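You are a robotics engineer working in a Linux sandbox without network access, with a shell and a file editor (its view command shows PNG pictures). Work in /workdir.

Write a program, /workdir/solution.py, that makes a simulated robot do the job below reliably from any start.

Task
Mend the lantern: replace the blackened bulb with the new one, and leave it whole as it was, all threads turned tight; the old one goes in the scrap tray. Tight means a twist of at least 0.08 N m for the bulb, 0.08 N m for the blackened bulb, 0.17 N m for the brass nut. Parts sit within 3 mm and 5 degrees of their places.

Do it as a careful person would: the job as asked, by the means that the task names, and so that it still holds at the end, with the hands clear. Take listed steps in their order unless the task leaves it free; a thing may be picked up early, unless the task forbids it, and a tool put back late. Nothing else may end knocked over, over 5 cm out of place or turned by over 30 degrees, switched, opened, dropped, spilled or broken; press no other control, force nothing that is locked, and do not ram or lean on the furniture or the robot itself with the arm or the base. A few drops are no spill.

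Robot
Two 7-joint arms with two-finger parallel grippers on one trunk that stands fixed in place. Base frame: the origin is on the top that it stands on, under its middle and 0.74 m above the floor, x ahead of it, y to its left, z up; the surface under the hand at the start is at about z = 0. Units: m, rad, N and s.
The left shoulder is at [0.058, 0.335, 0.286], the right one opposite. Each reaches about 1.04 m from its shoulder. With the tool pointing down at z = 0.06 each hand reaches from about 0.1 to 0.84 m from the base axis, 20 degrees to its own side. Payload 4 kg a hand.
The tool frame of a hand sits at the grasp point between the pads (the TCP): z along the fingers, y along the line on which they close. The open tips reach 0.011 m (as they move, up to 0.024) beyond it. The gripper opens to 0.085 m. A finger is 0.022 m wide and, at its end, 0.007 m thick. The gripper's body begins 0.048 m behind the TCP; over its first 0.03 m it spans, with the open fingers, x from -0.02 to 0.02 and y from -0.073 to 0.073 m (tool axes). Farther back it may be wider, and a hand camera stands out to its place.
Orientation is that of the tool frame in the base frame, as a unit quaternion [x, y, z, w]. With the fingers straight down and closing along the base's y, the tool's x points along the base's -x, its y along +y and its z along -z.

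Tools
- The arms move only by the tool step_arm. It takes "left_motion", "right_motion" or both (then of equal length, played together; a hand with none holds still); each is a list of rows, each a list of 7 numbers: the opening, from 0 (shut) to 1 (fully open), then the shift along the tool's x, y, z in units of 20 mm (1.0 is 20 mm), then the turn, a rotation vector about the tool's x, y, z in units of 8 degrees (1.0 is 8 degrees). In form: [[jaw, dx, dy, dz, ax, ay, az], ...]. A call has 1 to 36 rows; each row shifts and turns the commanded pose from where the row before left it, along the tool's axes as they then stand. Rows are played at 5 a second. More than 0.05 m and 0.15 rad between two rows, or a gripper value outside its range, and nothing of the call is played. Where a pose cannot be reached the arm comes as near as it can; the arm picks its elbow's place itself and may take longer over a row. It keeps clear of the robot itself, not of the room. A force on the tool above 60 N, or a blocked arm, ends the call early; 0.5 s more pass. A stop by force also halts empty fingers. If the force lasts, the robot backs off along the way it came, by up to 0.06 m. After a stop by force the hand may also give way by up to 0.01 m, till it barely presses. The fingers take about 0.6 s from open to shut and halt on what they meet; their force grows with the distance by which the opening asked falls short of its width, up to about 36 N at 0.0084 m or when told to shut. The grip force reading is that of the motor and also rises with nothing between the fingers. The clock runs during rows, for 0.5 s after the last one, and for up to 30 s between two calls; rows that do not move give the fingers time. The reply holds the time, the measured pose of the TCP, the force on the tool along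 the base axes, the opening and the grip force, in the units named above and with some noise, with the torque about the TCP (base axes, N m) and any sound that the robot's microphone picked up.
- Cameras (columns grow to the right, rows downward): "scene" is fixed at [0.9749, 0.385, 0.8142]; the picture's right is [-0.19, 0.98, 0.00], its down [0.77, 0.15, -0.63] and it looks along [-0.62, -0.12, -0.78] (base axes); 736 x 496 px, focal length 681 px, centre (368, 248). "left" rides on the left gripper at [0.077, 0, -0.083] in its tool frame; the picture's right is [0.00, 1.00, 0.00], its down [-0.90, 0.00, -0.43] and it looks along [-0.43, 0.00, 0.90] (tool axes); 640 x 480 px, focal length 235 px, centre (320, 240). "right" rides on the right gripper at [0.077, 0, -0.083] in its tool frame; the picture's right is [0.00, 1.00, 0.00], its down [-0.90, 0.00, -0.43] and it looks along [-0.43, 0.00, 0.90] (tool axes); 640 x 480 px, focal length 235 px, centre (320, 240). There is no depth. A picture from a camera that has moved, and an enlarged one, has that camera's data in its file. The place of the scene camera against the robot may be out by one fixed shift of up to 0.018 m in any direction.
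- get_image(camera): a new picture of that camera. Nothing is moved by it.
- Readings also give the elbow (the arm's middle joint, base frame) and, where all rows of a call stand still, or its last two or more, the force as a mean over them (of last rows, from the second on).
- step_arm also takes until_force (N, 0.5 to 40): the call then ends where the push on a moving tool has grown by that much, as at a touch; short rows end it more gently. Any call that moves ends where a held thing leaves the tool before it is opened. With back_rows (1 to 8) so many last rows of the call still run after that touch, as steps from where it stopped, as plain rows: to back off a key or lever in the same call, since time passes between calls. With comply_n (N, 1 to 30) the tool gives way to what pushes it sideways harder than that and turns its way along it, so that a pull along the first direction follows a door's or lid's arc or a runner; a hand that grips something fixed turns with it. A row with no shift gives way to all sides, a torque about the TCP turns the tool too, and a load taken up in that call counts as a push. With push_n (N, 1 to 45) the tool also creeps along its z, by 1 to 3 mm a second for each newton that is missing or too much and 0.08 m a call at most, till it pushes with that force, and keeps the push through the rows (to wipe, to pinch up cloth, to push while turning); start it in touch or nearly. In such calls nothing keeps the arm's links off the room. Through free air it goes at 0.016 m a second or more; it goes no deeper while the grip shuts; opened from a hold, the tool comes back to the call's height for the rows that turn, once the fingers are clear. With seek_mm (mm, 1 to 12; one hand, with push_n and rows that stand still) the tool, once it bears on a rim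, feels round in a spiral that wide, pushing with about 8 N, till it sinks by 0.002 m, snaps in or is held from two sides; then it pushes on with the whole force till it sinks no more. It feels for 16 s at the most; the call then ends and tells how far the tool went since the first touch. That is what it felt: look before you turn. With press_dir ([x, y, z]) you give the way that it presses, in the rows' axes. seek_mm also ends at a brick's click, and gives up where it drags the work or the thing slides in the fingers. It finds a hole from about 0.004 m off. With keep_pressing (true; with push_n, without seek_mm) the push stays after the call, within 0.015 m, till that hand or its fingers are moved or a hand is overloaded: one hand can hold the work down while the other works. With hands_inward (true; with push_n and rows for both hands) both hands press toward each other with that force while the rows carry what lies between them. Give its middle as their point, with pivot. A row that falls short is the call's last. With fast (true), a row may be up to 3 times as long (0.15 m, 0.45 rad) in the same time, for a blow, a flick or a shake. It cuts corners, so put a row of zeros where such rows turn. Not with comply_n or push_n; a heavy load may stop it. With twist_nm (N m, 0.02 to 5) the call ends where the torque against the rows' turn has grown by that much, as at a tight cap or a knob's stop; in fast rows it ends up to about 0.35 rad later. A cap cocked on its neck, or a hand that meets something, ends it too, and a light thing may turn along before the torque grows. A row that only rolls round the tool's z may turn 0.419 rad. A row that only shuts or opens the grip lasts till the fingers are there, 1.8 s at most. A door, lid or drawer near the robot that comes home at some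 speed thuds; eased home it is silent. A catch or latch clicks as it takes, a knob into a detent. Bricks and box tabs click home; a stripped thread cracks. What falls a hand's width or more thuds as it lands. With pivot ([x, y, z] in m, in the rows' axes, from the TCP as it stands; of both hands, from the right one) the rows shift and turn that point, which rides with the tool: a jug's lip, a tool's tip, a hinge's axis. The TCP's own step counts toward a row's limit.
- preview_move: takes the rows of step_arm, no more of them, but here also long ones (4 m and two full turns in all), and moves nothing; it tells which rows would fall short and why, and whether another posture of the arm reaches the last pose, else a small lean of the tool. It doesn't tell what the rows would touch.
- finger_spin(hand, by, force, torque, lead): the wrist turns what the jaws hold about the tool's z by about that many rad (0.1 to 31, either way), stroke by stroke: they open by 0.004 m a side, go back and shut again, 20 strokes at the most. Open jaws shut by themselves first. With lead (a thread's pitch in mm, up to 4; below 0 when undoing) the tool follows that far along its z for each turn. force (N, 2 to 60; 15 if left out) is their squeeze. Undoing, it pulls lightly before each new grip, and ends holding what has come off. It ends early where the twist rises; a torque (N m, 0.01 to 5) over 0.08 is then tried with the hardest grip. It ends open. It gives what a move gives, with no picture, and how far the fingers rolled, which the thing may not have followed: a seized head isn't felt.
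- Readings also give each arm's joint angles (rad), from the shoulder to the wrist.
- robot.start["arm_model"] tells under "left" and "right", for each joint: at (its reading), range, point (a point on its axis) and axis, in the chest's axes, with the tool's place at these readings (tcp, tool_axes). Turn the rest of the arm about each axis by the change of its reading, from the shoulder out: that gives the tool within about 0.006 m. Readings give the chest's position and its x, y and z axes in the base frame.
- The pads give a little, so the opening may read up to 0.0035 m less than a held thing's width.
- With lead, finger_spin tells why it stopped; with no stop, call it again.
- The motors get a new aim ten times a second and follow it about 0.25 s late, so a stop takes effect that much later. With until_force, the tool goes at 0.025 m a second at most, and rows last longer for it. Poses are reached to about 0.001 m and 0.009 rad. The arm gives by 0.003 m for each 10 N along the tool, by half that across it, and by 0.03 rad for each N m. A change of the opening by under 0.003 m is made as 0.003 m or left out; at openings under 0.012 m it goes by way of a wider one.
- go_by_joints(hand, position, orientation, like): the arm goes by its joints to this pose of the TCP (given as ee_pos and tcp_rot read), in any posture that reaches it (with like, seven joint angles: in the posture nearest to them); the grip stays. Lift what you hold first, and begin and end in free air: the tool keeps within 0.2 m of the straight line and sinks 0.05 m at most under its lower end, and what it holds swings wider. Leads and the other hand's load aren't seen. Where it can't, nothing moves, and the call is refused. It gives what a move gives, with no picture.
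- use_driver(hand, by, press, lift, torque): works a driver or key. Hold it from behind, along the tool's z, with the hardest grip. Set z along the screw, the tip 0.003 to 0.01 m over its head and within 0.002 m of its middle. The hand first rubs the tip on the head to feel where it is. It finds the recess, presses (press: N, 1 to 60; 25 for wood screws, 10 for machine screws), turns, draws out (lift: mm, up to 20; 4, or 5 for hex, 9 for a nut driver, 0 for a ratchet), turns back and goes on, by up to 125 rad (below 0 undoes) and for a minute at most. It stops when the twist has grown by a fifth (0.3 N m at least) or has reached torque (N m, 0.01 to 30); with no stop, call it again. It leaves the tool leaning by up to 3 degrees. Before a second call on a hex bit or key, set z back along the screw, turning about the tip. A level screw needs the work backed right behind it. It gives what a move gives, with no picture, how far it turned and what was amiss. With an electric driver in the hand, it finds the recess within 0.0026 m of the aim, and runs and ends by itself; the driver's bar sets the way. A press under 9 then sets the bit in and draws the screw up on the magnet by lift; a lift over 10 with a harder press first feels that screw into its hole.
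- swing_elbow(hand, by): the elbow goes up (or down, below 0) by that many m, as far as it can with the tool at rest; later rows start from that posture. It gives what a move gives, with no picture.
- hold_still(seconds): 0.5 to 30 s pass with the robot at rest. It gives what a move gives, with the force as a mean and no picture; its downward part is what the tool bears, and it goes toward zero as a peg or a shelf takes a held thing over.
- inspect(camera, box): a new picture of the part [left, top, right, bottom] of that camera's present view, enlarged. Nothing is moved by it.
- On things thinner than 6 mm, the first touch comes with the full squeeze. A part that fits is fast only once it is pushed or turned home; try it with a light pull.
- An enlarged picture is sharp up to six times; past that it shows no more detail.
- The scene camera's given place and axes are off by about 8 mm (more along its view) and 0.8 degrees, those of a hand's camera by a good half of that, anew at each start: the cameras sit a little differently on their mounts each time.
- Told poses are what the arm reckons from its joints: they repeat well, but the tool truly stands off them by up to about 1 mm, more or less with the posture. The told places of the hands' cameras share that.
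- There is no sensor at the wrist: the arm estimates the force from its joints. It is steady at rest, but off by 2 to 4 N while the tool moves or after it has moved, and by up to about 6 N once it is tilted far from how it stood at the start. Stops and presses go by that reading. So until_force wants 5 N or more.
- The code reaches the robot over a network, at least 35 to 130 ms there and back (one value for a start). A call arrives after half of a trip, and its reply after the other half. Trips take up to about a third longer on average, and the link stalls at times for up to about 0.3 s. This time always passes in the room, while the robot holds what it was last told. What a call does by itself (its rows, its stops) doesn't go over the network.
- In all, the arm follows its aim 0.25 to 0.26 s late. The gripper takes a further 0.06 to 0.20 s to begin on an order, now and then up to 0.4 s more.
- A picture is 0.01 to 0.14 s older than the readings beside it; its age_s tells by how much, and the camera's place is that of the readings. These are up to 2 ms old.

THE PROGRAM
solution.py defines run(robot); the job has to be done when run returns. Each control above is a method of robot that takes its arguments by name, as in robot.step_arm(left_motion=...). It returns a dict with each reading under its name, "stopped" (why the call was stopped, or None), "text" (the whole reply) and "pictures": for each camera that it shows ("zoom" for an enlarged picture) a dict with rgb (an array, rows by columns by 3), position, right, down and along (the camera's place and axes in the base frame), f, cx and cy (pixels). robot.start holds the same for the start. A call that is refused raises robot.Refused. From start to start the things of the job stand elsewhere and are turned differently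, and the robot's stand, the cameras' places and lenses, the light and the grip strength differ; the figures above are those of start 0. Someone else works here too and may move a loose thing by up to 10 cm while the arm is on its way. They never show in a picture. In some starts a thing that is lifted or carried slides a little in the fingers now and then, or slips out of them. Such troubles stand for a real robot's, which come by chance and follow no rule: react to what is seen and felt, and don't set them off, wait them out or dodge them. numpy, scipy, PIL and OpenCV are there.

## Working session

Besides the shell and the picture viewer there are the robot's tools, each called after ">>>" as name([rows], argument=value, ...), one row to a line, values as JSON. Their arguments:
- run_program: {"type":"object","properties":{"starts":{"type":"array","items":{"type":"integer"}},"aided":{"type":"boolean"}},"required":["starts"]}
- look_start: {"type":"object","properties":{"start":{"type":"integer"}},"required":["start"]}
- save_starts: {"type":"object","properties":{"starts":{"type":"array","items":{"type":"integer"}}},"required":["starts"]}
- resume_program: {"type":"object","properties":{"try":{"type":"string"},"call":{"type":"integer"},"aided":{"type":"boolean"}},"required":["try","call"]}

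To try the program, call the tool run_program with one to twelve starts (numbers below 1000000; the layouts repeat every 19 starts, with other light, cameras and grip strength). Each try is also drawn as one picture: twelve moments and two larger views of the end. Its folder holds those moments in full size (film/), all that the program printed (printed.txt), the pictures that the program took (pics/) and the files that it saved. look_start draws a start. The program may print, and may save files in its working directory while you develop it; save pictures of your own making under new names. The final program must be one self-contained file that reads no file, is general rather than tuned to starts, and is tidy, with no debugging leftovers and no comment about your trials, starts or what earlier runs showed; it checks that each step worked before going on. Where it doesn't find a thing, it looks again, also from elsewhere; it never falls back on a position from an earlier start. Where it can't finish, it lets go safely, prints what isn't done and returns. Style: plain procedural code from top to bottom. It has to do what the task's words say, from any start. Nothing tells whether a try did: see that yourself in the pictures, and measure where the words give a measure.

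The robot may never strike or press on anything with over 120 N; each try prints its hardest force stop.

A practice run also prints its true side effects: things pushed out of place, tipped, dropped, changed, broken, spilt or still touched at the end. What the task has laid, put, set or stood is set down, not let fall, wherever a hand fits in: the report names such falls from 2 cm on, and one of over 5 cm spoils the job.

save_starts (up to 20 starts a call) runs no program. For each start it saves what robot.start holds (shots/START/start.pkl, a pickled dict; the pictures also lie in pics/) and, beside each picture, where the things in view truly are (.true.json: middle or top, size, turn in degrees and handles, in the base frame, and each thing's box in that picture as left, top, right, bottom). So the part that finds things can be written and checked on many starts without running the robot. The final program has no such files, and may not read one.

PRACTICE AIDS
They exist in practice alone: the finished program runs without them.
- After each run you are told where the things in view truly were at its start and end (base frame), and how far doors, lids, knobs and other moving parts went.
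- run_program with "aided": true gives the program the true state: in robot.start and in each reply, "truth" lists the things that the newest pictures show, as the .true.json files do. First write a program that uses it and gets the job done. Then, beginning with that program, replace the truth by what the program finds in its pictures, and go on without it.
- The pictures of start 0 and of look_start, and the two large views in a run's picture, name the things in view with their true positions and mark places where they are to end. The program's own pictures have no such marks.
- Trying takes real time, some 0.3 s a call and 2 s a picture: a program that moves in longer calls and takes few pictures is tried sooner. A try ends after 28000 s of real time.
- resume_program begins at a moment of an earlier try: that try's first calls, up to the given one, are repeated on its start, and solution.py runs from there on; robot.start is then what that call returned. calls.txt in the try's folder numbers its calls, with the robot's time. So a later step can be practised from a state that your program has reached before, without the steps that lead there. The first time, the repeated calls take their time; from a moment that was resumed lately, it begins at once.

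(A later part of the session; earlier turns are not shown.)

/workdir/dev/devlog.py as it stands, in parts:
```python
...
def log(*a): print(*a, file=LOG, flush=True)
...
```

```bash
cd /workdir; grep -E "^(38[7-9]|39[0-9]|40[0-4]) " runs/026_start45/log.txt | cut -c1-170; cat > dev/tight.py <<'EOF'
import re,glob,sys,numpy as np
for d in sorted(sum([glob.glob('runs/%s_start*'%r) for r in sys.argv[1:]],[])):
    L=open(d+'/log.txt').read().split('\n'); out=''; yaw={}
    for i,l in enumerate(L):
        dy=0
        for k,y in re.findall(r'\{(nut\d) \[[^]]*\] y(-?\d+)',l):
            if k in yaw and 'hand[' in l: dy=(int(y)-yaw[k]+180)%360-180
            yaw[k]=int(y)
        if l.startswith('## put_back_nut'): out+='\n   '
        if re.match(r'\d+ tighten_nut',l) and 'set_opening<tighten' in L[i-1] and int(re.search(r'w[\d.]+/(\d+)',l).group(1))>15:
            M=float(re.search(r' M(-?[\d.]+)',l).group(1))-float(re.search(r' M(-?[\d.]+)',L[i-1]).group(1))
            st=re.search(r'row (\d)',l); g=re.search(r'w[\d.]+/(\d+)',L[i-1]).group(1)
            out+=' %s:%d'%('S'+st.group(1) if st else '%.2f'%M,-dy)
    print(d[5:],'grip',g,'\n'.join(x[:170] for x in out.split('\n')))
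EOF
python3 dev/tight.py 022 026
```

```text
387 pic
388 tighten_nut<do_up_nut<put_back_nut r t982 296.0 -440.3 88.7 y-62 l15 F[1 0 0] M0.03 w31.9/0 e-5
389 set_opening<tighten_nut<do_up_nut r t982 296.6 -439.9 89.1 y-63 l15 F[3 2 1] M0.10 w24.8/33 e-5 {nut1 [ 294 -436   67] y72 t0 hand[-1.3 -0.5 22.5]}
390 tighten_nut<do_up_nut<put_back_nut r t986 294.6 -440.4 88.8 y-86 l15 F[1 0 0] M-0.07 w23.9/30 e-3 !row 6 (right hand): the torque grew by the amount asked {nut1 [ 294
391 set_opening<tighten_nut<do_up_nut r t987 294.6 -440.4 88.8 y-86 l15 F[0 0 0] M-0.01 w31.9/0 e-3
392 tighten_nut<do_up_nut<put_back_nut r t988 296.3 -440.2 88.2 y-62 l15 F[0 2 0] M0.04 w31.9/0 e-5
393 set_opening<tighten_nut<do_up_nut r t990 296.8 -440.0 88.3 y-62 l15 F[2 3 0] M0.27 w24.8/32 e-5
394 tighten_nut<do_up_nut<put_back_nut r t992 294.7 -441.0 88.3 y-87 l15 F[4 1 1] M0.29 w23.9/29 e-4 {nut1 [ 294 -436   67] y58 t0 hand[-0.6 -0.6 21.9]}
395 set_opening<tighten_nut<do_up_nut r t993 294.6 -440.9 88.3 y-87 l15 F[0 0 0] M-0.05 w31.9/0 e-4
396 tighten_nut<do_up_nut<put_back_nut r t994 295.7 -441.1 88.5 y-63 l15 F[0 1 0] M0.00 w31.9/0 e-5
397 set_opening<tighten_nut<do_up_nut r t996 296.8 -440.0 88.7 y-63 l15 F[4 5 0] M-0.18 w24.8/32 e-6
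398 tighten_nut<do_up_nut<put_back_nut r t998 294.6 -441.5 88.3 y-87 l15 F[ 7  3 -1] M0.26 w23.9/30 e-4
399 set_opening<tighten_nut<do_up_nut r t1000 294.7 -441.5 88.3 y-87 l15 F[ 0  1 -1] M-0.01 w31.9/0 e-4
400 tighten_nut<do_up_nut<put_back_nut r t1001 293.7 -440.8 88.2 y-63 l15 F[0 0 0] M0.13 w31.9/0 e-6
401 set_opening<tighten_nut<do_up_nut r t1002 296.7 -439.8 88.7 y-63 l15 F[7 6 1] M0.25 w24.8/32 e-6
402 tighten_nut<do_up_nut<put_back_nut r t1004 294.6 -440.9 88.1 y-87 l15 F[9 6 2] M0.23 w23.5/30 e-5
403 set_opening<tighten_nut<do_up_nut r t1006 294.6 -440.9 88.1 y-87 l15 F[1 1 0] M-0.05 w31.9/0 e-5 {nut1 [ 294 -436   67] y57 t0 hand[-0.8 -0.4 21.6]}
404 tighten_nut<do_up_nut<put_back_nut r t1007 293.4 -441.7 88.0 y-63 l15 F[2 1 0] M-0.02 w32.3/1 e-6
022_start38 grip 39 
    S5:14 S3:2 S4:5
    0.03:26 -0.09:25 0.01:25 -0.06:25 0.09:25 0.13:25 0.03:25 -0.09:25 -0.09:16 S4:12 S4:1 S5:3
022_start39 grip 39 
    S6:4 0.25:6 -0.16:3 S3:3 -0.10:3 S2:1 S2:1 S2:0
    0.04:25 -0.05:25 0.03:24 0.17:23 0.01:11 S3:3 S3:0 S3:1
022_start40 grip 42 
    S3:10 S3:3 S3:2
    S5:14 0.28:6 S2:1 S2:1 S2:1
022_start41 grip 33 
    S3:9 S2:1 S3:3
    0.08:26 0.05:25 -0.17:24 -0.09:25 -0.06:25 0.01:24 0.19:23 S3:6 S3:5 S2:1
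022_start44 grip 36 
    S6:17 S4:2 S4:0
    S4:13 S5:5 S6:3
022_start47 grip 41 
    0.16:22 -0.05:26 0.23:7 S3:5 S2:2 S2:4
    S5:16 S4:8 S5:3
022_start49 grip 41 
022_start50 grip 32 
    0.09:25 0.03:9 S3:6 S2:4 S2:1
    0.24:25 -0.06:27 -0.07:25 0.01:24 0.05:25 0.03:25 0.21:11 -0.16:5 S2:1 S2:1 S2:3
022_start51 grip 32 
022_start52 grip 42 
    S3:8 S3:0 S3:0
    0.20:25 0.38:6 S6:1 0.36:0 S2:0 S2:0 S2:1
022_start54 grip 36 
    S3:5 S4:3 S4:1
    -0.07:21 S6:19 S5:5 S6:1
022_start55 grip 37 
    S6:22 0.24:25 0.11:21 0.02:25 0.04:7 -0.29:4 S2:3 -0.16:1 0.16:3 S2:0 S2:0 S2:1
    0.25:21 S6:0 S2:0 S6:1
026_start42 grip 38 
    S5:13 0.43:5 S6:0 S6:0 S2:0
    -0.02:25 0.17:25 0.09:9 S3:5 -0.15:5 S2:2 -0.01:3 S3:0 S3:0 S3:0
026_start43 grip 39 
    S4:11 S6:4 S6:0
    S5:15 S4:10 S4:0
026_start45 grip 31 
    S6:13 0.02:1 0.44:0 -0.02:0 0.02:0 0.25:0 0.09:1 0.13:0 0.16:0 0.17:0 0.17:0 0.41:0 0.20:0 0.12:0 0.12:0 0.21:0 0.30:0 0.14:0 0.39:0 0.29:0 0.44:0 0.25:0 0.29:0 0.12:
026_start46 grip 39 
    S3:3 S6:9 S2:0
    -0.07:15 S3:9 S4:1 S4:1
026_start48 grip 38 
    S3:7 S3:2 S6:8
    0.16:24 S6:4 S4:0 S6:2
026_start53 grip 35 
    0.18:25 0.19:25 0.15:25 S6:5 0.10:1 0.31:0 0.20:1 S6:0 0.36:0 0.06:1 0.21:0 0.40:0 0.13:1 0.10:0 0.00:0 0.19:0 0.19:1 S3:0 S2:0 S2:0
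    0.16:22 S6:20 S3:-3 S3:-1
026_start56 grip 44 
    -0.01:25 0.02:25 0.18:24 0.10:24 0.08:25 0.25:18 0.19:4 -0.21:3 -0.08:4 S2:1 S2:0 S3:1
    0.03:25 0.00:26 S6:24 0.13:11 -0.01:0 S2:0 S3:0 0.24:1 S6:0 S3:1 -0.12:1 0.18:0 S2:0 S2:0 S3:0
026_start57 grip 37 
    S4:14 S4:3 S4:0
    S4:12 S3:8 S3:1
026_start58 grip 30 
    0.30:8 S3:3 S2:2 S2:2
    0.14:17 S5:10 S5:1 S5:0
026_start63 grip 40 
    0.05:20 -0.03:26 S5:12 S4:12 S4:1
    0.16:23 0.02:25 0.16:24 0.00:24 0.01:24 0.12:24 S6:17 S4:4 S4:1
026_start68 grip 39 
    -0.04:8 S3:5 S2:4 S2:0
    0.06:25 0.03:26 -0.11:25 0.07:14 0.05:17 S4:1 S4:0 S3:0
026_start70 grip 39 
```

```bash
cd /workdir; for s in 53 48; do grep "tighten_nut" runs/026_start$s/log.txt | tail -12 | sed 's/<do_up_nut<put_back_nut//; s/<tighten_nut<do_up_nut//; s/ (left hand): the torque grew by the amount asked//; s/ hand\[[^]]*\]//' | cut -c1-150; echo; done; grep -B1 -A16 "= see_nut" runs/026_start53/log.txt | sed -n 1,26p | cut -c1-170
```

```text
529 tighten_nut l t1233 198.5 -335.9 88.8 y118 l15 F[-1  0  0] M0.04 w31.9/0 e3
530 set_opening l t1234 198.1 -336.4 88.3 y118 l15 F[-2 -1  0] M-0.05 w24.3/36 e3
531 tighten_nut l t1236 200.0 -335.7 88.3 y100 l15 F[-3  1 -1] M-0.02 w24.3/35 e9 !row 6 {nut0 [ 201 -342   67] y142 t0}
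532 set_opening l t1238 200.0 -335.7 88.3 y100 l15 F[-1  1 -1] M0.00 w32.3/0 e8
533 tighten_nut l t1239 198.3 -336.7 88.4 y118 l15 F[-2  1  1] M-0.11 w32.3/0 e2
534 set_opening l t1240 198.2 -336.8 88.4 y117 l15 F[-2  0  1] M-0.15 w24.7/35 e2
535 tighten_nut l t1241 198.4 -336.6 88.3 y114 l15 F[-2  0  2] M0.14 w24.3/34 e3 !row 3 {nut0 [ 201 -342   67] y145 t0}
536 set_opening l t1242 198.5 -336.5 88.3 y114 l15 F[-1 -1  1] M0.15 w32.3/0 e3
537 tighten_nut l t1243 199.3 -336.2 88.1 y118 l15 F[-1 -1  1] M0.03 w32.3/0 e2
538 set_opening l t1244 198.0 -336.8 88.4 y118 l15 F[-3 -1  2] M-0.02 w24.7/35 e2
539 tighten_nut l t1246 198.9 -336.6 88.3 y111 l15 F[-3 -1  0] M-0.22 w23.9/33 e4 !row 3 {nut0 [ 201 -342   67] y146 t0}
540 set_opening l t1247 198.9 -336.6 88.3 y111 l15 F[-2  0  0] M-0.09 w31.9/0 e4

485 tighten_nut l t1199 197.3 -337.3 87.9 y118 l15 F[-1 -1  0] M-0.02 w31.7/0 e-1
486 set_opening l t1201 197.9 -336.9 88.4 y118 l15 F[-1  1  1] M0.12 w24.8/39 e-0
487 tighten_nut l t1202 199.7 -337.5 88.4 y102 l15 F[ 1 -1 -1] M-0.31 w23.7/36 e4 !row 6 {nut0 [ 201 -342   67] y102 t0}
488 set_opening l t1204 199.6 -337.4 88.4 y102 l15 F[ 0 -1  0] M-0.06 w32.0/0 e4
489 tighten_nut l t1205 197.5 -337.2 87.8 y118 l15 F[1 0 1] M-0.07 w32.0/0 e-2
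490 set_opening l t1206 197.9 -337.1 88.0 y118 l15 F[1 1 0] M0.02 w24.8/38 e-2
491 tighten_nut l t1208 199.5 -336.2 88.2 y104 l15 F[ 1 -2 -2] M-0.31 w24.0/36 e4 !row 4
492 set_opening l t1210 199.4 -336.3 88.4 y104 l15 F[ 0  0 -1] M0.00 w32.0/0 e4
493 tighten_nut l t1211 197.8 -336.5 88.3 y118 l15 F[-1  0 -1] M0.14 w32.0/0 e-1
494 set_opening l t1212 197.9 -336.5 88.3 y118 l15 F[ 0  0 -1] M0.10 w24.8/38 e-1
495 tighten_nut l t1214 199.8 -336.7 88.3 y99 l15 F[ 0  0 -1] M0.09 w24.0/35 e6 !row 6 {nut0 [ 201 -342   67] y100 t0}
496 set_opening l t1215 199.8 -336.7 88.2 y99 l15 F[-2  0 -1] M0.17 w32.0/0 e6

57 pic
  = see_nut ([ 0.2009 -0.3411  0.0748], [ 0.2009 -0.3412  0.075 ], 0.01235)
58 close_in<reach_round_nut<undo_nut l t58 200.2 -336.4 119.1 y93 l15 F[0 0 0] M0.02 w31.5/0 e7
59 close_in<reach_round_nut<undo_nut l t60 201.2 -335.6 87.9 y93 l15 F[-1  0  1] M0.08 w31.5/0 e7
60 pic
  = see_nut ([ 0.201  -0.3407  0.0748], [ 0.201  -0.3408  0.075 ], 0.01235)
61 stroke_nut<undo_nut<take_off_nut l t61 200.3 -336.5 89.5 y93 l15 F[-1  0  0] M0.16 w31.5/0 e7
62 stroke_nut<undo_nut<take_off_nut l t72 200.4 -336.1 89.6 y93 l15 F[-1 -1  0] M-0.02 w31.9/0 e7 {nut0 [ 201 -342   67] y48 t0 hand[-0.3 -0.  23.4]}
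63 measure_nut<undo_nut<take_off_nut l t72 201.4 -336.2 87.6 y93 l15 F[-1 -1  0] M-0.02 w31.9/0 e7
64 pic
  = see_nut ([ 0.2009 -0.3411  0.0751], [ 0.2009 -0.341   0.075 ], 0.01237)
  = measure_nut 0.00014
65 roll_nut<undo_nut<take_off_nut l t74 198.7 -336.2 88.8 y109 l15 F[-1  0  1] M0.02 w31.9/0 e1
66 roll_nut<undo_nut<take_off_nut l t75 196.8 -327.6 88.1 y109 l15 F[-1  0  2] M0.01 w28.1/0 e1
67 roll_nut<undo_nut<take_off_nut l t82 196.3 -327.1 88.5 y110 l15 F[0 1 2] M-0.11 w28.1/0 e1 {nut0 [ 201 -342   68] y-87 t0 hand[ 9.8  0.5 23.8]}
68 roll_nut<undo_nut<take_off_nut l t83 196.2 -328.4 88.8 y109 l15 F[-1  2  2] M0.05 w28.1/0 e1
69 roll_nut<undo_nut<take_off_nut l t90 196.1 -327.9 87.9 y109 l15 F[-2  0  1] M0.09 w28.1/0 e2 {nut0 [ 201 -342   68] y135 t0 hand[ 9.3 -0.  23.1]}
70 roll_nut<undo_nut<take_off_nut l t90 196.4 -328.3 88.9 y110 l15 F[-1  1  0] M-0.08 w28.1/0 e1
71 roll_nut<undo_nut<take_off_nut l t97 196.9 -327.9 88.9 y110 l15 F[ 0  0 -2] M0.02 w28.1/0 e2 {nut0 [ 201 -342   69] y-37 t0 hand[ 9.1  1.  23. ]}
72 roll_nut<undo_nut<take_off_nut l t98 197.0 -327.7 88.0 y109 l15 F[ 0  0 -1] M0.12 w28.1/0 e2
73 roll_nut<undo_nut<take_off_nut l t105 195.5 -327.8 88.5 y109 l15 F[ 0 -1  1] M0.04 w28.1/0 e1 {nut0 [ 201 -342   70] y-177 t0 hand[ 9.9 -0.5 21.8]}
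74 roll_nut<undo_nut<take_off_nut l t106 196.8 -327.5 88.1 y109 l15 F[ 0 -1  1] M0.00 w28.1/0 e1
75 roll_nut<undo_nut<take_off_nut l t112 197.3 -327.0 88.1 y109 l15 F[0 0 1] M-0.04 w28.1/0 e2 {nut0 [ 201 -342   70] y-4 t0 hand[10.1  1.4 21.5]}
76 roll_nut<undo_nut<take_off_nut l t113 196.4 -328.4 88.7 y109 l15 F[ 0 -1  1] M0.02 w28.1/0 e2
77 roll_nut<undo_nut<take_off_nut l t116 196.1 -328.4 89.0 y109 l15 F[ 0 -1 -1] M-0.08 w28.1/0 e2 {nut0 [ 201 -342   70] y75 t0 hand[ 9.1 -0.1 22.1]}
78 roll_nut<undo_nut<take_off_nut l t118 199.4 -335.7 88.1 y109 l15 F[ 1 -1 -1] M-0.05 w31.9/0 e2
```

```bash
cd /workdir; wc -l src/*; cat src/00_sizes.py src/10_motion.py
```

```text
   57 src/00_sizes.py
  293 src/10_motion.py
  127 src/20_pictures.py
  181 src/30_finders.py
  248 src/50_common.py
  225 src/60_nuts.py
  349 src/70_parts.py
   37 src/90_run.py
 1517 total
"""Mend the lantern: nuts, cage and globe off, bulb exchanged, everything back and tight."""
import cv2
import numpy as np
from scipy import ndimage
from scipy.optimize import least_squares
from scipy.spatial.transform import Rotation

UP = np.array([0.0, 0.0, 1.0])
FULL_OPENING = 0.085
ROW_SHIFT, ROW_TURN = 0.02, np.radians(8)
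UPPER_ARM, FOREARM, WRIST_TO_TOOL = 0.421, 0.314, 0.31
MAP_CELL, MAP_REACH, CLEARANCE = 0.004, 1.4, 0.035

# Sizes of the parts, and their heights over the table in the whole lantern.
DISH_RADIUS, DISH_TOP, DISH_FLOOR = 0.121, 0.068, 0.056
STUD_RADIUS = 0.066
NUT_RADIUS, NUT_TOP, NUT_THREAD, NUT_PITCH = 0.01237, 0.075, 0.0062, 0.001
TAB_THICKNESS, TAB_HOLE, KNOB_WIDTH = 0.003, 0.0035, 0.0215
GLOBE_RADIUS, GLOBE_SHOULDER = 0.029, 0.076
BULB_RADIUS, BULB_LENGTH, BULB_GLASS, BULB_PITCH = 0.0165, 0.079, 0.053, 0.0036
GLASS_ALONG, GLASS_RADII = [-0.0265, -0.0183, 0.013, 0.0165, 0.0195, 0.0265], [0.0125, 0.0165, 0.0165, 0.0153, 0.013, 0.0045]
BULB_SEATED, BULB_LOOSE, SOCKET_TOP = 0.058, 0.070, 0.086
TRAY_TOP, TRAY_FLOOR, BLOCK_TOP = 0.03, 0.004, 0.026
LEAFLET_LENGTH, LEAFLET_DEPTH, LEAFLET_TOP = 0.42, 0.2, 0.27

# The middle of the lantern as (radius, top) steps, by its topmost part; and a part on the table as (radius, top).
STAGES = {"socket": [(0.021, SOCKET_TOP)], "bulb": [(0.025, BULB_LOOSE + BULB_LENGTH)], "globe": [(GLOBE_RADIUS, 0.15)],
          "cage": [(0.045, 0.15), (0.03, 0.165), (0.013, 0.184)]}
ON_TABLE = {"bulb": (0.05, 2 * BULB_RADIUS), "globe": (0.045, 0.094), "cage": (0.08, 0.128)}

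# How the parts are held: the tool's height over the part's foot, and the jaws' openings.
CAGE_HOLD, GLOBE_HOLD, BULB_HOLD = 0.137, 0.072, 0.071
NUT_LEAN, NUT_DEPTH, NUT_SWEEP = np.radians(15), 0.019, np.radians([17, 42])
NUT_CLEAR, NUT_ROLL, NUT_GRIP = 0.032, 0.028, 0.018
BULB_CLEAR, BULB_GRIP, TRAY_LEAN = 0.046, 0.026, np.radians(48)
GLOBE_CLEAR, GLOBE_GRIP = 0.08, 0.052
CAGE_CLEAR, CAGE_GRIP = 0.05, 0.012

state = {}


class Trouble(Exception):
    """A step did not work."""


class NoWay(Trouble):
    """The hand gets to none of the poses that would do."""


class Slipped(Trouble):
    """The fingers do not hold what they should."""


class Misfit(Slipped):
    """What the fingers hold does not go into its place."""


# ---------------------------------------------------------------- geometry

def unit(angle):
    return np.array([np.cos(angle), np.sin(angle), 0.0])


def heading_of(vector):
    return np.arctan2(vector[1], vector[0])


def wrap(angle):
    return (angle + np.pi) % (2 * np.pi) - np.pi


def at_height(point, z):
    return np.array([point[0], point[1], z])


def gap(a, b):
    return np.hypot(a[..., 0] - b[..., 0], a[..., 1] - b[..., 1])


def turned(vector):
    return Rotation.from_rotvec(vector).as_matrix()


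def turn_of(matrix):
    return Rotation.from_matrix(matrix).as_rotvec()


def attitude(heading, lean=0.0):
    """Fingers down, the camera away from heading, the wrist leaning toward it."""
    return turned(heading * UP) @ np.diag([-1.0, 1.0, -1.0]) @ turned([0.0, lean, 0.0])


def heading_and_swing(axes):
    pivot = np.cross(-UP, axes[:, 2])
    sine = np.linalg.norm(pivot)
    swing = pivot / max(sine, 1e-9) * np.arctan2(sine, -axes[2, 2])
    return heading_of((turned(-swing) @ axes)[:, 1]) - np.pi / 2, swing


def circle(middle, radius, count=24):
    return np.array([middle + radius * unit(2 * np.pi * i / count) for i in range(count)])


def lattice(low, high):
    sides = [np.linspace(a, b, 2 + int((b - a) / 0.012)) for a, b in zip(low, high)]
    return np.stack(np.meshgrid(*sides), -1).reshape(-1, 3)


def disc(radius, cell, size=None):
    steps = np.arange(-round((size or radius) / cell), round((size or radius) / cell) + 1) * cell
    return (np.hypot(*np.meshgrid(steps, steps)) <= radius).astype(np.float32)


# ---------------------------------------------------------------- moving

def command(control, **arguments):
    reply = getattr(state["robot"], control)(**arguments)
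    state["now"].update(reply)
    return reply


def reading(hand, name):
    return np.array(state["now"][f"{hand}_{name}"])


def pose(hand):
    return reading(hand, "ee_pos"), Rotation.from_quat(reading(hand, "tcp_rot")).as_matrix()


def shoulder(hand):
    points = state["robot"].start["arm_model"][hand]["point"]
    return at_height(points[0], points[1][2]) + state["now"]["chest position"]


def rows_along(start, path, longest, widest=0.147):
    """Rows through (place, axes, opening) points, in whole steps of 0.1 mm and 1 mrad."""
    place, axes = start
    rows = []
    for goal, goal_axes, opening in path:
        count = max(np.linalg.norm(goal - place) / longest, np.linalg.norm(turn_of(axes.T @ goal_axes)) / widest)
        for left in range(max(1, int(np.ceil(count))), 0, -1):
            shift = np.round(axes.T @ (goal - place) / left, 4)
            turn = np.round(turn_of(axes.T @ goal_axes) / left, 3)
            place, axes = place + axes @ shift, axes @ turned(turn)
            rows.append([float(x) for x in (opening / FULL_OPENING, *shift / ROW_SHIFT, *turn / ROW_TURN)])
    return rows


def follow(hand, path, start=None, longest=0.04, **options):
    """Play a path; true if it ended at the touch or twist that was asked for."""
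    rows = rows_along(start or pose(hand), path, longest)
    state["opening"][hand] = path[-1][2]
    for first in range(0, len(rows), 36):
        reply = command("step_arm", **{f"{hand}_motion": rows[first:first + 36]}, **options)
        why = reply["stopped"] or ""
        if "left the tool" in why:
            raise Slipped(f"the {hand} hand lost what it held")
        if "out of reach" in reply["text"]:
            raise Trouble(f"the {hand} hand fell short of its path")
        if "asked" in why:
            return True
        if why:
            raise Trouble(why)
    return False


def move(hand, place, axes=None, opening=None, **options):
    axes = pose(hand)[1] if axes is None else axes
    return follow(hand, [(place, axes, state["opening"][hand] if opening is None else opening)], **options)


def rise(hand, by, **options):
    return move(hand, pose(hand)[0] + by * UP, **options)


def set_opening(hand, opening):
    move(hand, *pose(hand), opening)
    return float(reading(hand, "gripper_width"))


def in_reach(hand, poses):
    rows = rows_along(pose(hand), [(*each, state["opening"][hand]) for each in poses], longest=9, widest=9)
    return "every row is in reach" in state["robot"].preview_move(**{f"{hand}_motion": rows})["text"]


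def elbow_and_wrist(hand, place, axes):
    """Where these joints lie for a pose of the tool, with the elbow up."""
    wrist = place - WRIST_TO_TOOL * axes[:, 2]
    span = np.linalg.norm(wrist - shoulder(hand))
    out = (wrist - shoulder(hand)) / span
    up = (UP - out[2] * out) / np.sqrt(1 - out[2] ** 2)
    cosine = min(1.0, (UPPER_ARM ** 2 + span ** 2 - FOREARM ** 2) / (2 * UPPER_ARM * span))
    return shoulder(hand) + UPPER_ARM * (cosine * out + np.sqrt(1 - cosine ** 2) * up), wrist


def arm_spans(hand, place, axes):
    """Whether the wrist of this pose lies at a workable distance from the shoulder."""
    return 0.238 < np.linalg.norm(elbow_and_wrist(hand, place, axes)[1] - shoulder(hand)) < 0.728


def strain(hand, place, axes):
    """Over 1 where this pose needs the arm folded or stretched far, or the wrist nearly straight, bent or twisted far."""
    elbow, wrist = elbow_and_wrist(hand, place, axes)
    span, aside = np.linalg.norm(wrist - shoulder(hand)), unit(heading_of(wrist - shoulder(hand)) + np.pi / 2)
    forearm = (wrist - elbow) / np.linalg.norm(wrist - elbow)
    hinge = np.cross(forearm, axes[:, 2]) / np.linalg.norm(np.cross(forearm, axes[:, 2]))
    bend, roll, twist = np.arccos(np.clip([forearm @ axes[:, 2], hinge @ aside, -hinge @ axes[:, 1]], -1, 1))
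    return max(span / 0.69, 0.26 / span, abs(bend - 1.1) / 0.85, roll / 1.8, twist / 1.8)


def easy_headings(hand, place, count):
    """Headings all round, those that twist the wrist least at this place first."""
    turns = sorted((wrap(2 * np.pi * i / count) for i in range(count)), key=abs)
    return [heading_of(shoulder(hand) - place) + turn for turn in turns]


def upright_poses(hand, place, count=4):
    return [(place, attitude(heading)) for heading in easy_headings(hand, place, count)]


def within_reach(hand, place):
    """The nearest place at the same height that the hand reaches with its fingers down."""
    away, up = at_height(place - shoulder(hand), 0.0), place[2] + WRIST_TO_TOOL - shoulder(hand)[2]
    distance = np.linalg.norm(away)
    return place + away * (np.clip(distance, 0.19, np.sqrt(0.71 ** 2 - up ** 2)) / distance - 1)


def straighten(hand):
    """Bring the arm back into its plain posture, high over the table."""
    place, axes = pose(hand)
    way_up = [(place + 0.06 * UP, axes), (within_reach(hand, at_height(place, 0.36)), axes)]
    if place[2] < 0.3:
        if not in_reach(hand, way_up):
            return
        follow(hand, [(*each, state["opening"][hand]) for each in way_up])
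    bearing, sense = heading_of(state.get("lantern", place) - shoulder(hand)), 1 if hand == "right" else -1
    for distance in (0.42, 0.55, 0.3):
        for turn in (0.0, 1.5, -1.5):
            try:
                command("go_by_joints", hand=hand, like=[sense * bearing, 0.3, 0.0, 1.6, 0.0, 1.2, sense * turn],
                        position=list(at_height(shoulder(hand) + distance * unit(bearing), 0.36)),
                        orientation=list(Rotation.from_matrix(attitude(bearing + np.pi + turn)).as_quat()))
                return
            except state["robot"].Refused:
                continue


def keep_elbow_up(hand):
    if reading(hand, "elbow")[2] < elbow_and_wrist(hand, *pose(hand))[0][2] - 0.03:
        command("swing_elbow", hand=hand, by=0.3)


def mind_posture(hand):
    """Keep the elbow up, and the shoulder and the wrist from staying turned over."""
    keep_elbow_up(hand)
    joints = reading(hand, "joint angles")
    if abs(joints[2]) > 1.5 or abs(joints[4]) > 2.2 or joints[5] < 0:
        straighten(hand)


# ---------------------------------------------------------------- keeping clear

def tip_reach(opening):
    return np.sqrt(0.0572 ** 2 - (opening / 2 - 0.0057) ** 2) - 0.0335


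def hand_points(opening):
    """Points that fill the fingers, their links, the camera and the wrist, in the tool's frame."""
    tip, pad = tip_reach(opening), opening / 2
    half = np.vstack([lattice(*box) for box in (
        ((-0.011, pad, tip - 0.01), (0.011, pad + 0.008, tip)),
        ((-0.011, pad, tip - 0.044), (0.011, pad + 0.013, tip - 0.01)),
        ((-0.0135, 0, -0.04), (0.0135, pad + 0.031, tip - 0.044)),
        ((-0.0195, 0, -0.09), (0.0195, 0.06 + 0.155 * opening, -0.04)),
        ((-0.053, 0, -0.122), (0.098, 0.015, -0.084)),
        ((-0.0375, 0, -0.14), (0.0375, 0.0375, -0.103)),
        ((-0.05, 0, -0.36), (0.075, 0.05, -0.138)))])
    return np.vstack([half, half * [1, -1, 1]])


def map_cells(points):
    return np.round((np.asarray(points)[:, :2] + MAP_REACH) / MAP_CELL).astype(np.int32)


def height_map(margin, without=()):
    """How high things stand over each cell of the table, each widened by the margin."""
    heights = np.zeros((round(2 * MAP_REACH / MAP_CELL),) * 2, np.float32)
    slabs = [slab for name, thing in state["things"].items() if name not in without for slab in thing]
    for outline, top in sorted(slabs, key=lambda slab: slab[1]):
        cv2.fillConvexPoly(heights, cv2.convexHull(map_cells(outline)), float(top))
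    return cv2.dilate(heights, disc(margin, MAP_CELL).astype(np.uint8))


def headroom(heights, hand, points, place, axes):
    """How far these points of the hand stay over everything, and the forearm too, wherever the elbow swings."""
    elbow, wrist = elbow_and_wrist(hand, place, axes)
    out = (wrist - shoulder(hand)) / np.linalg.norm(wrist - shoulder(hand))
    forearms = np.vstack([np.linspace(wrist, wrist + turned(swing * out) @ (elbow - wrist), 12) for swing in (-0.8, 0.0, 0.8)])
    spots = np.vstack([place + points @ axes.T, *(forearms[:, None] + circle(-0.055 * UP, 0.06, 6))])
    columns, rows = map_cells(spots).T
    return (spots[:, 2] - heights[rows, columns]).min()


def crossings(hand, start, goal):
    """Ways from one pose to another, in an arc about the shoulder: the wrist unwinding first, then round the other way."""
    (first, swing), (last, goal_swing) = heading_and_swing(start[1]), heading_and_swing(goal[1])
    (bearing, goal_bearing), ranges = zip(*((heading_of(p - shoulder(hand)), gap(p, shoulder(hand))) for p, _ in (start, goal)))
    sweep = wrap(goal_bearing - bearing)
    roll = reading(hand, "joint angles")[6] * (1 if hand == "right" else -1)
    best = wrap(last - goal_bearing - np.pi) - roll - wrap(first - bearing - np.pi - roll) + sweep
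    for spin in (best, best - np.copysign(2 * np.pi, best)):
        count = max(gap(start[0], goal[0]) / 0.035, abs(spin) / 0.28, np.linalg.norm(goal_swing - swing) / 0.14)
        yield [(at_height(shoulder(hand) + np.interp(s, (0, 1), ranges) * unit(bearing + s * sweep), np.interp(s, (0, 1), (start[0][2], goal[0][2]))),
                turned(swing + s * (goal_swing - swing)) @ attitude(first + s * spin))
               for s in np.linspace(0, 1, 2 + min(int(count), 28))]


def try_travel(hand, place, axes, then=()):
    """Go up, over everything and down to a pose, if that and the poses after it are in reach."""
    heights = height_map(0.012)
    points = np.vstack([hand_points(state["opening"][hand]), *state["load"][hand]])
    for way in crossings(hand, pose(hand), (place, axes)):
        least = ndimage.maximum_filter1d([p[2] + CLEARANCE - headroom(heights, hand, points, p, a) for p, a in way], 3)
        least = np.minimum(np.maximum.accumulate(least), np.maximum.accumulate(least[::-1])[::-1])
        way = [(at_height(p, max(p[2], z)), a) for (p, a), z in zip(way, least)]
        if least.max() < 0.5 and in_reach(hand, [*way, (place, axes), *then]):
            if way[0][0][2] > pose(hand)[0][2] + 0.002:
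                move(hand, *way[0])
            follow(hand, [(*each, state["opening"][hand]) for each in way[1:]])
            if way[-1][0][2] > place[2] + 0.002:
                move(hand, place, axes)
            return True
    return False


def travel_to_any(hand, poses, above=0.0):
    """Travel to a height above the first of these poses that can be reached, and return that pose."""
    poses = sorted((each for each in poses if arm_spans(hand, *each)), key=lambda each: max(1.0, strain(hand, *each)))
    for ready in (mind_posture, straighten) if poses else ():
        ready(hand)
        for place, axes in poses[:40]:
            if try_travel(hand, place + above * UP, axes, [(place, axes)]):
                return place, axes
    raise NoWay(f"the {hand} hand finds no clear way")


def travel(hand, place, axes, above=0.0):
    travel_to_any(hand, [(place, axes)], above)
```

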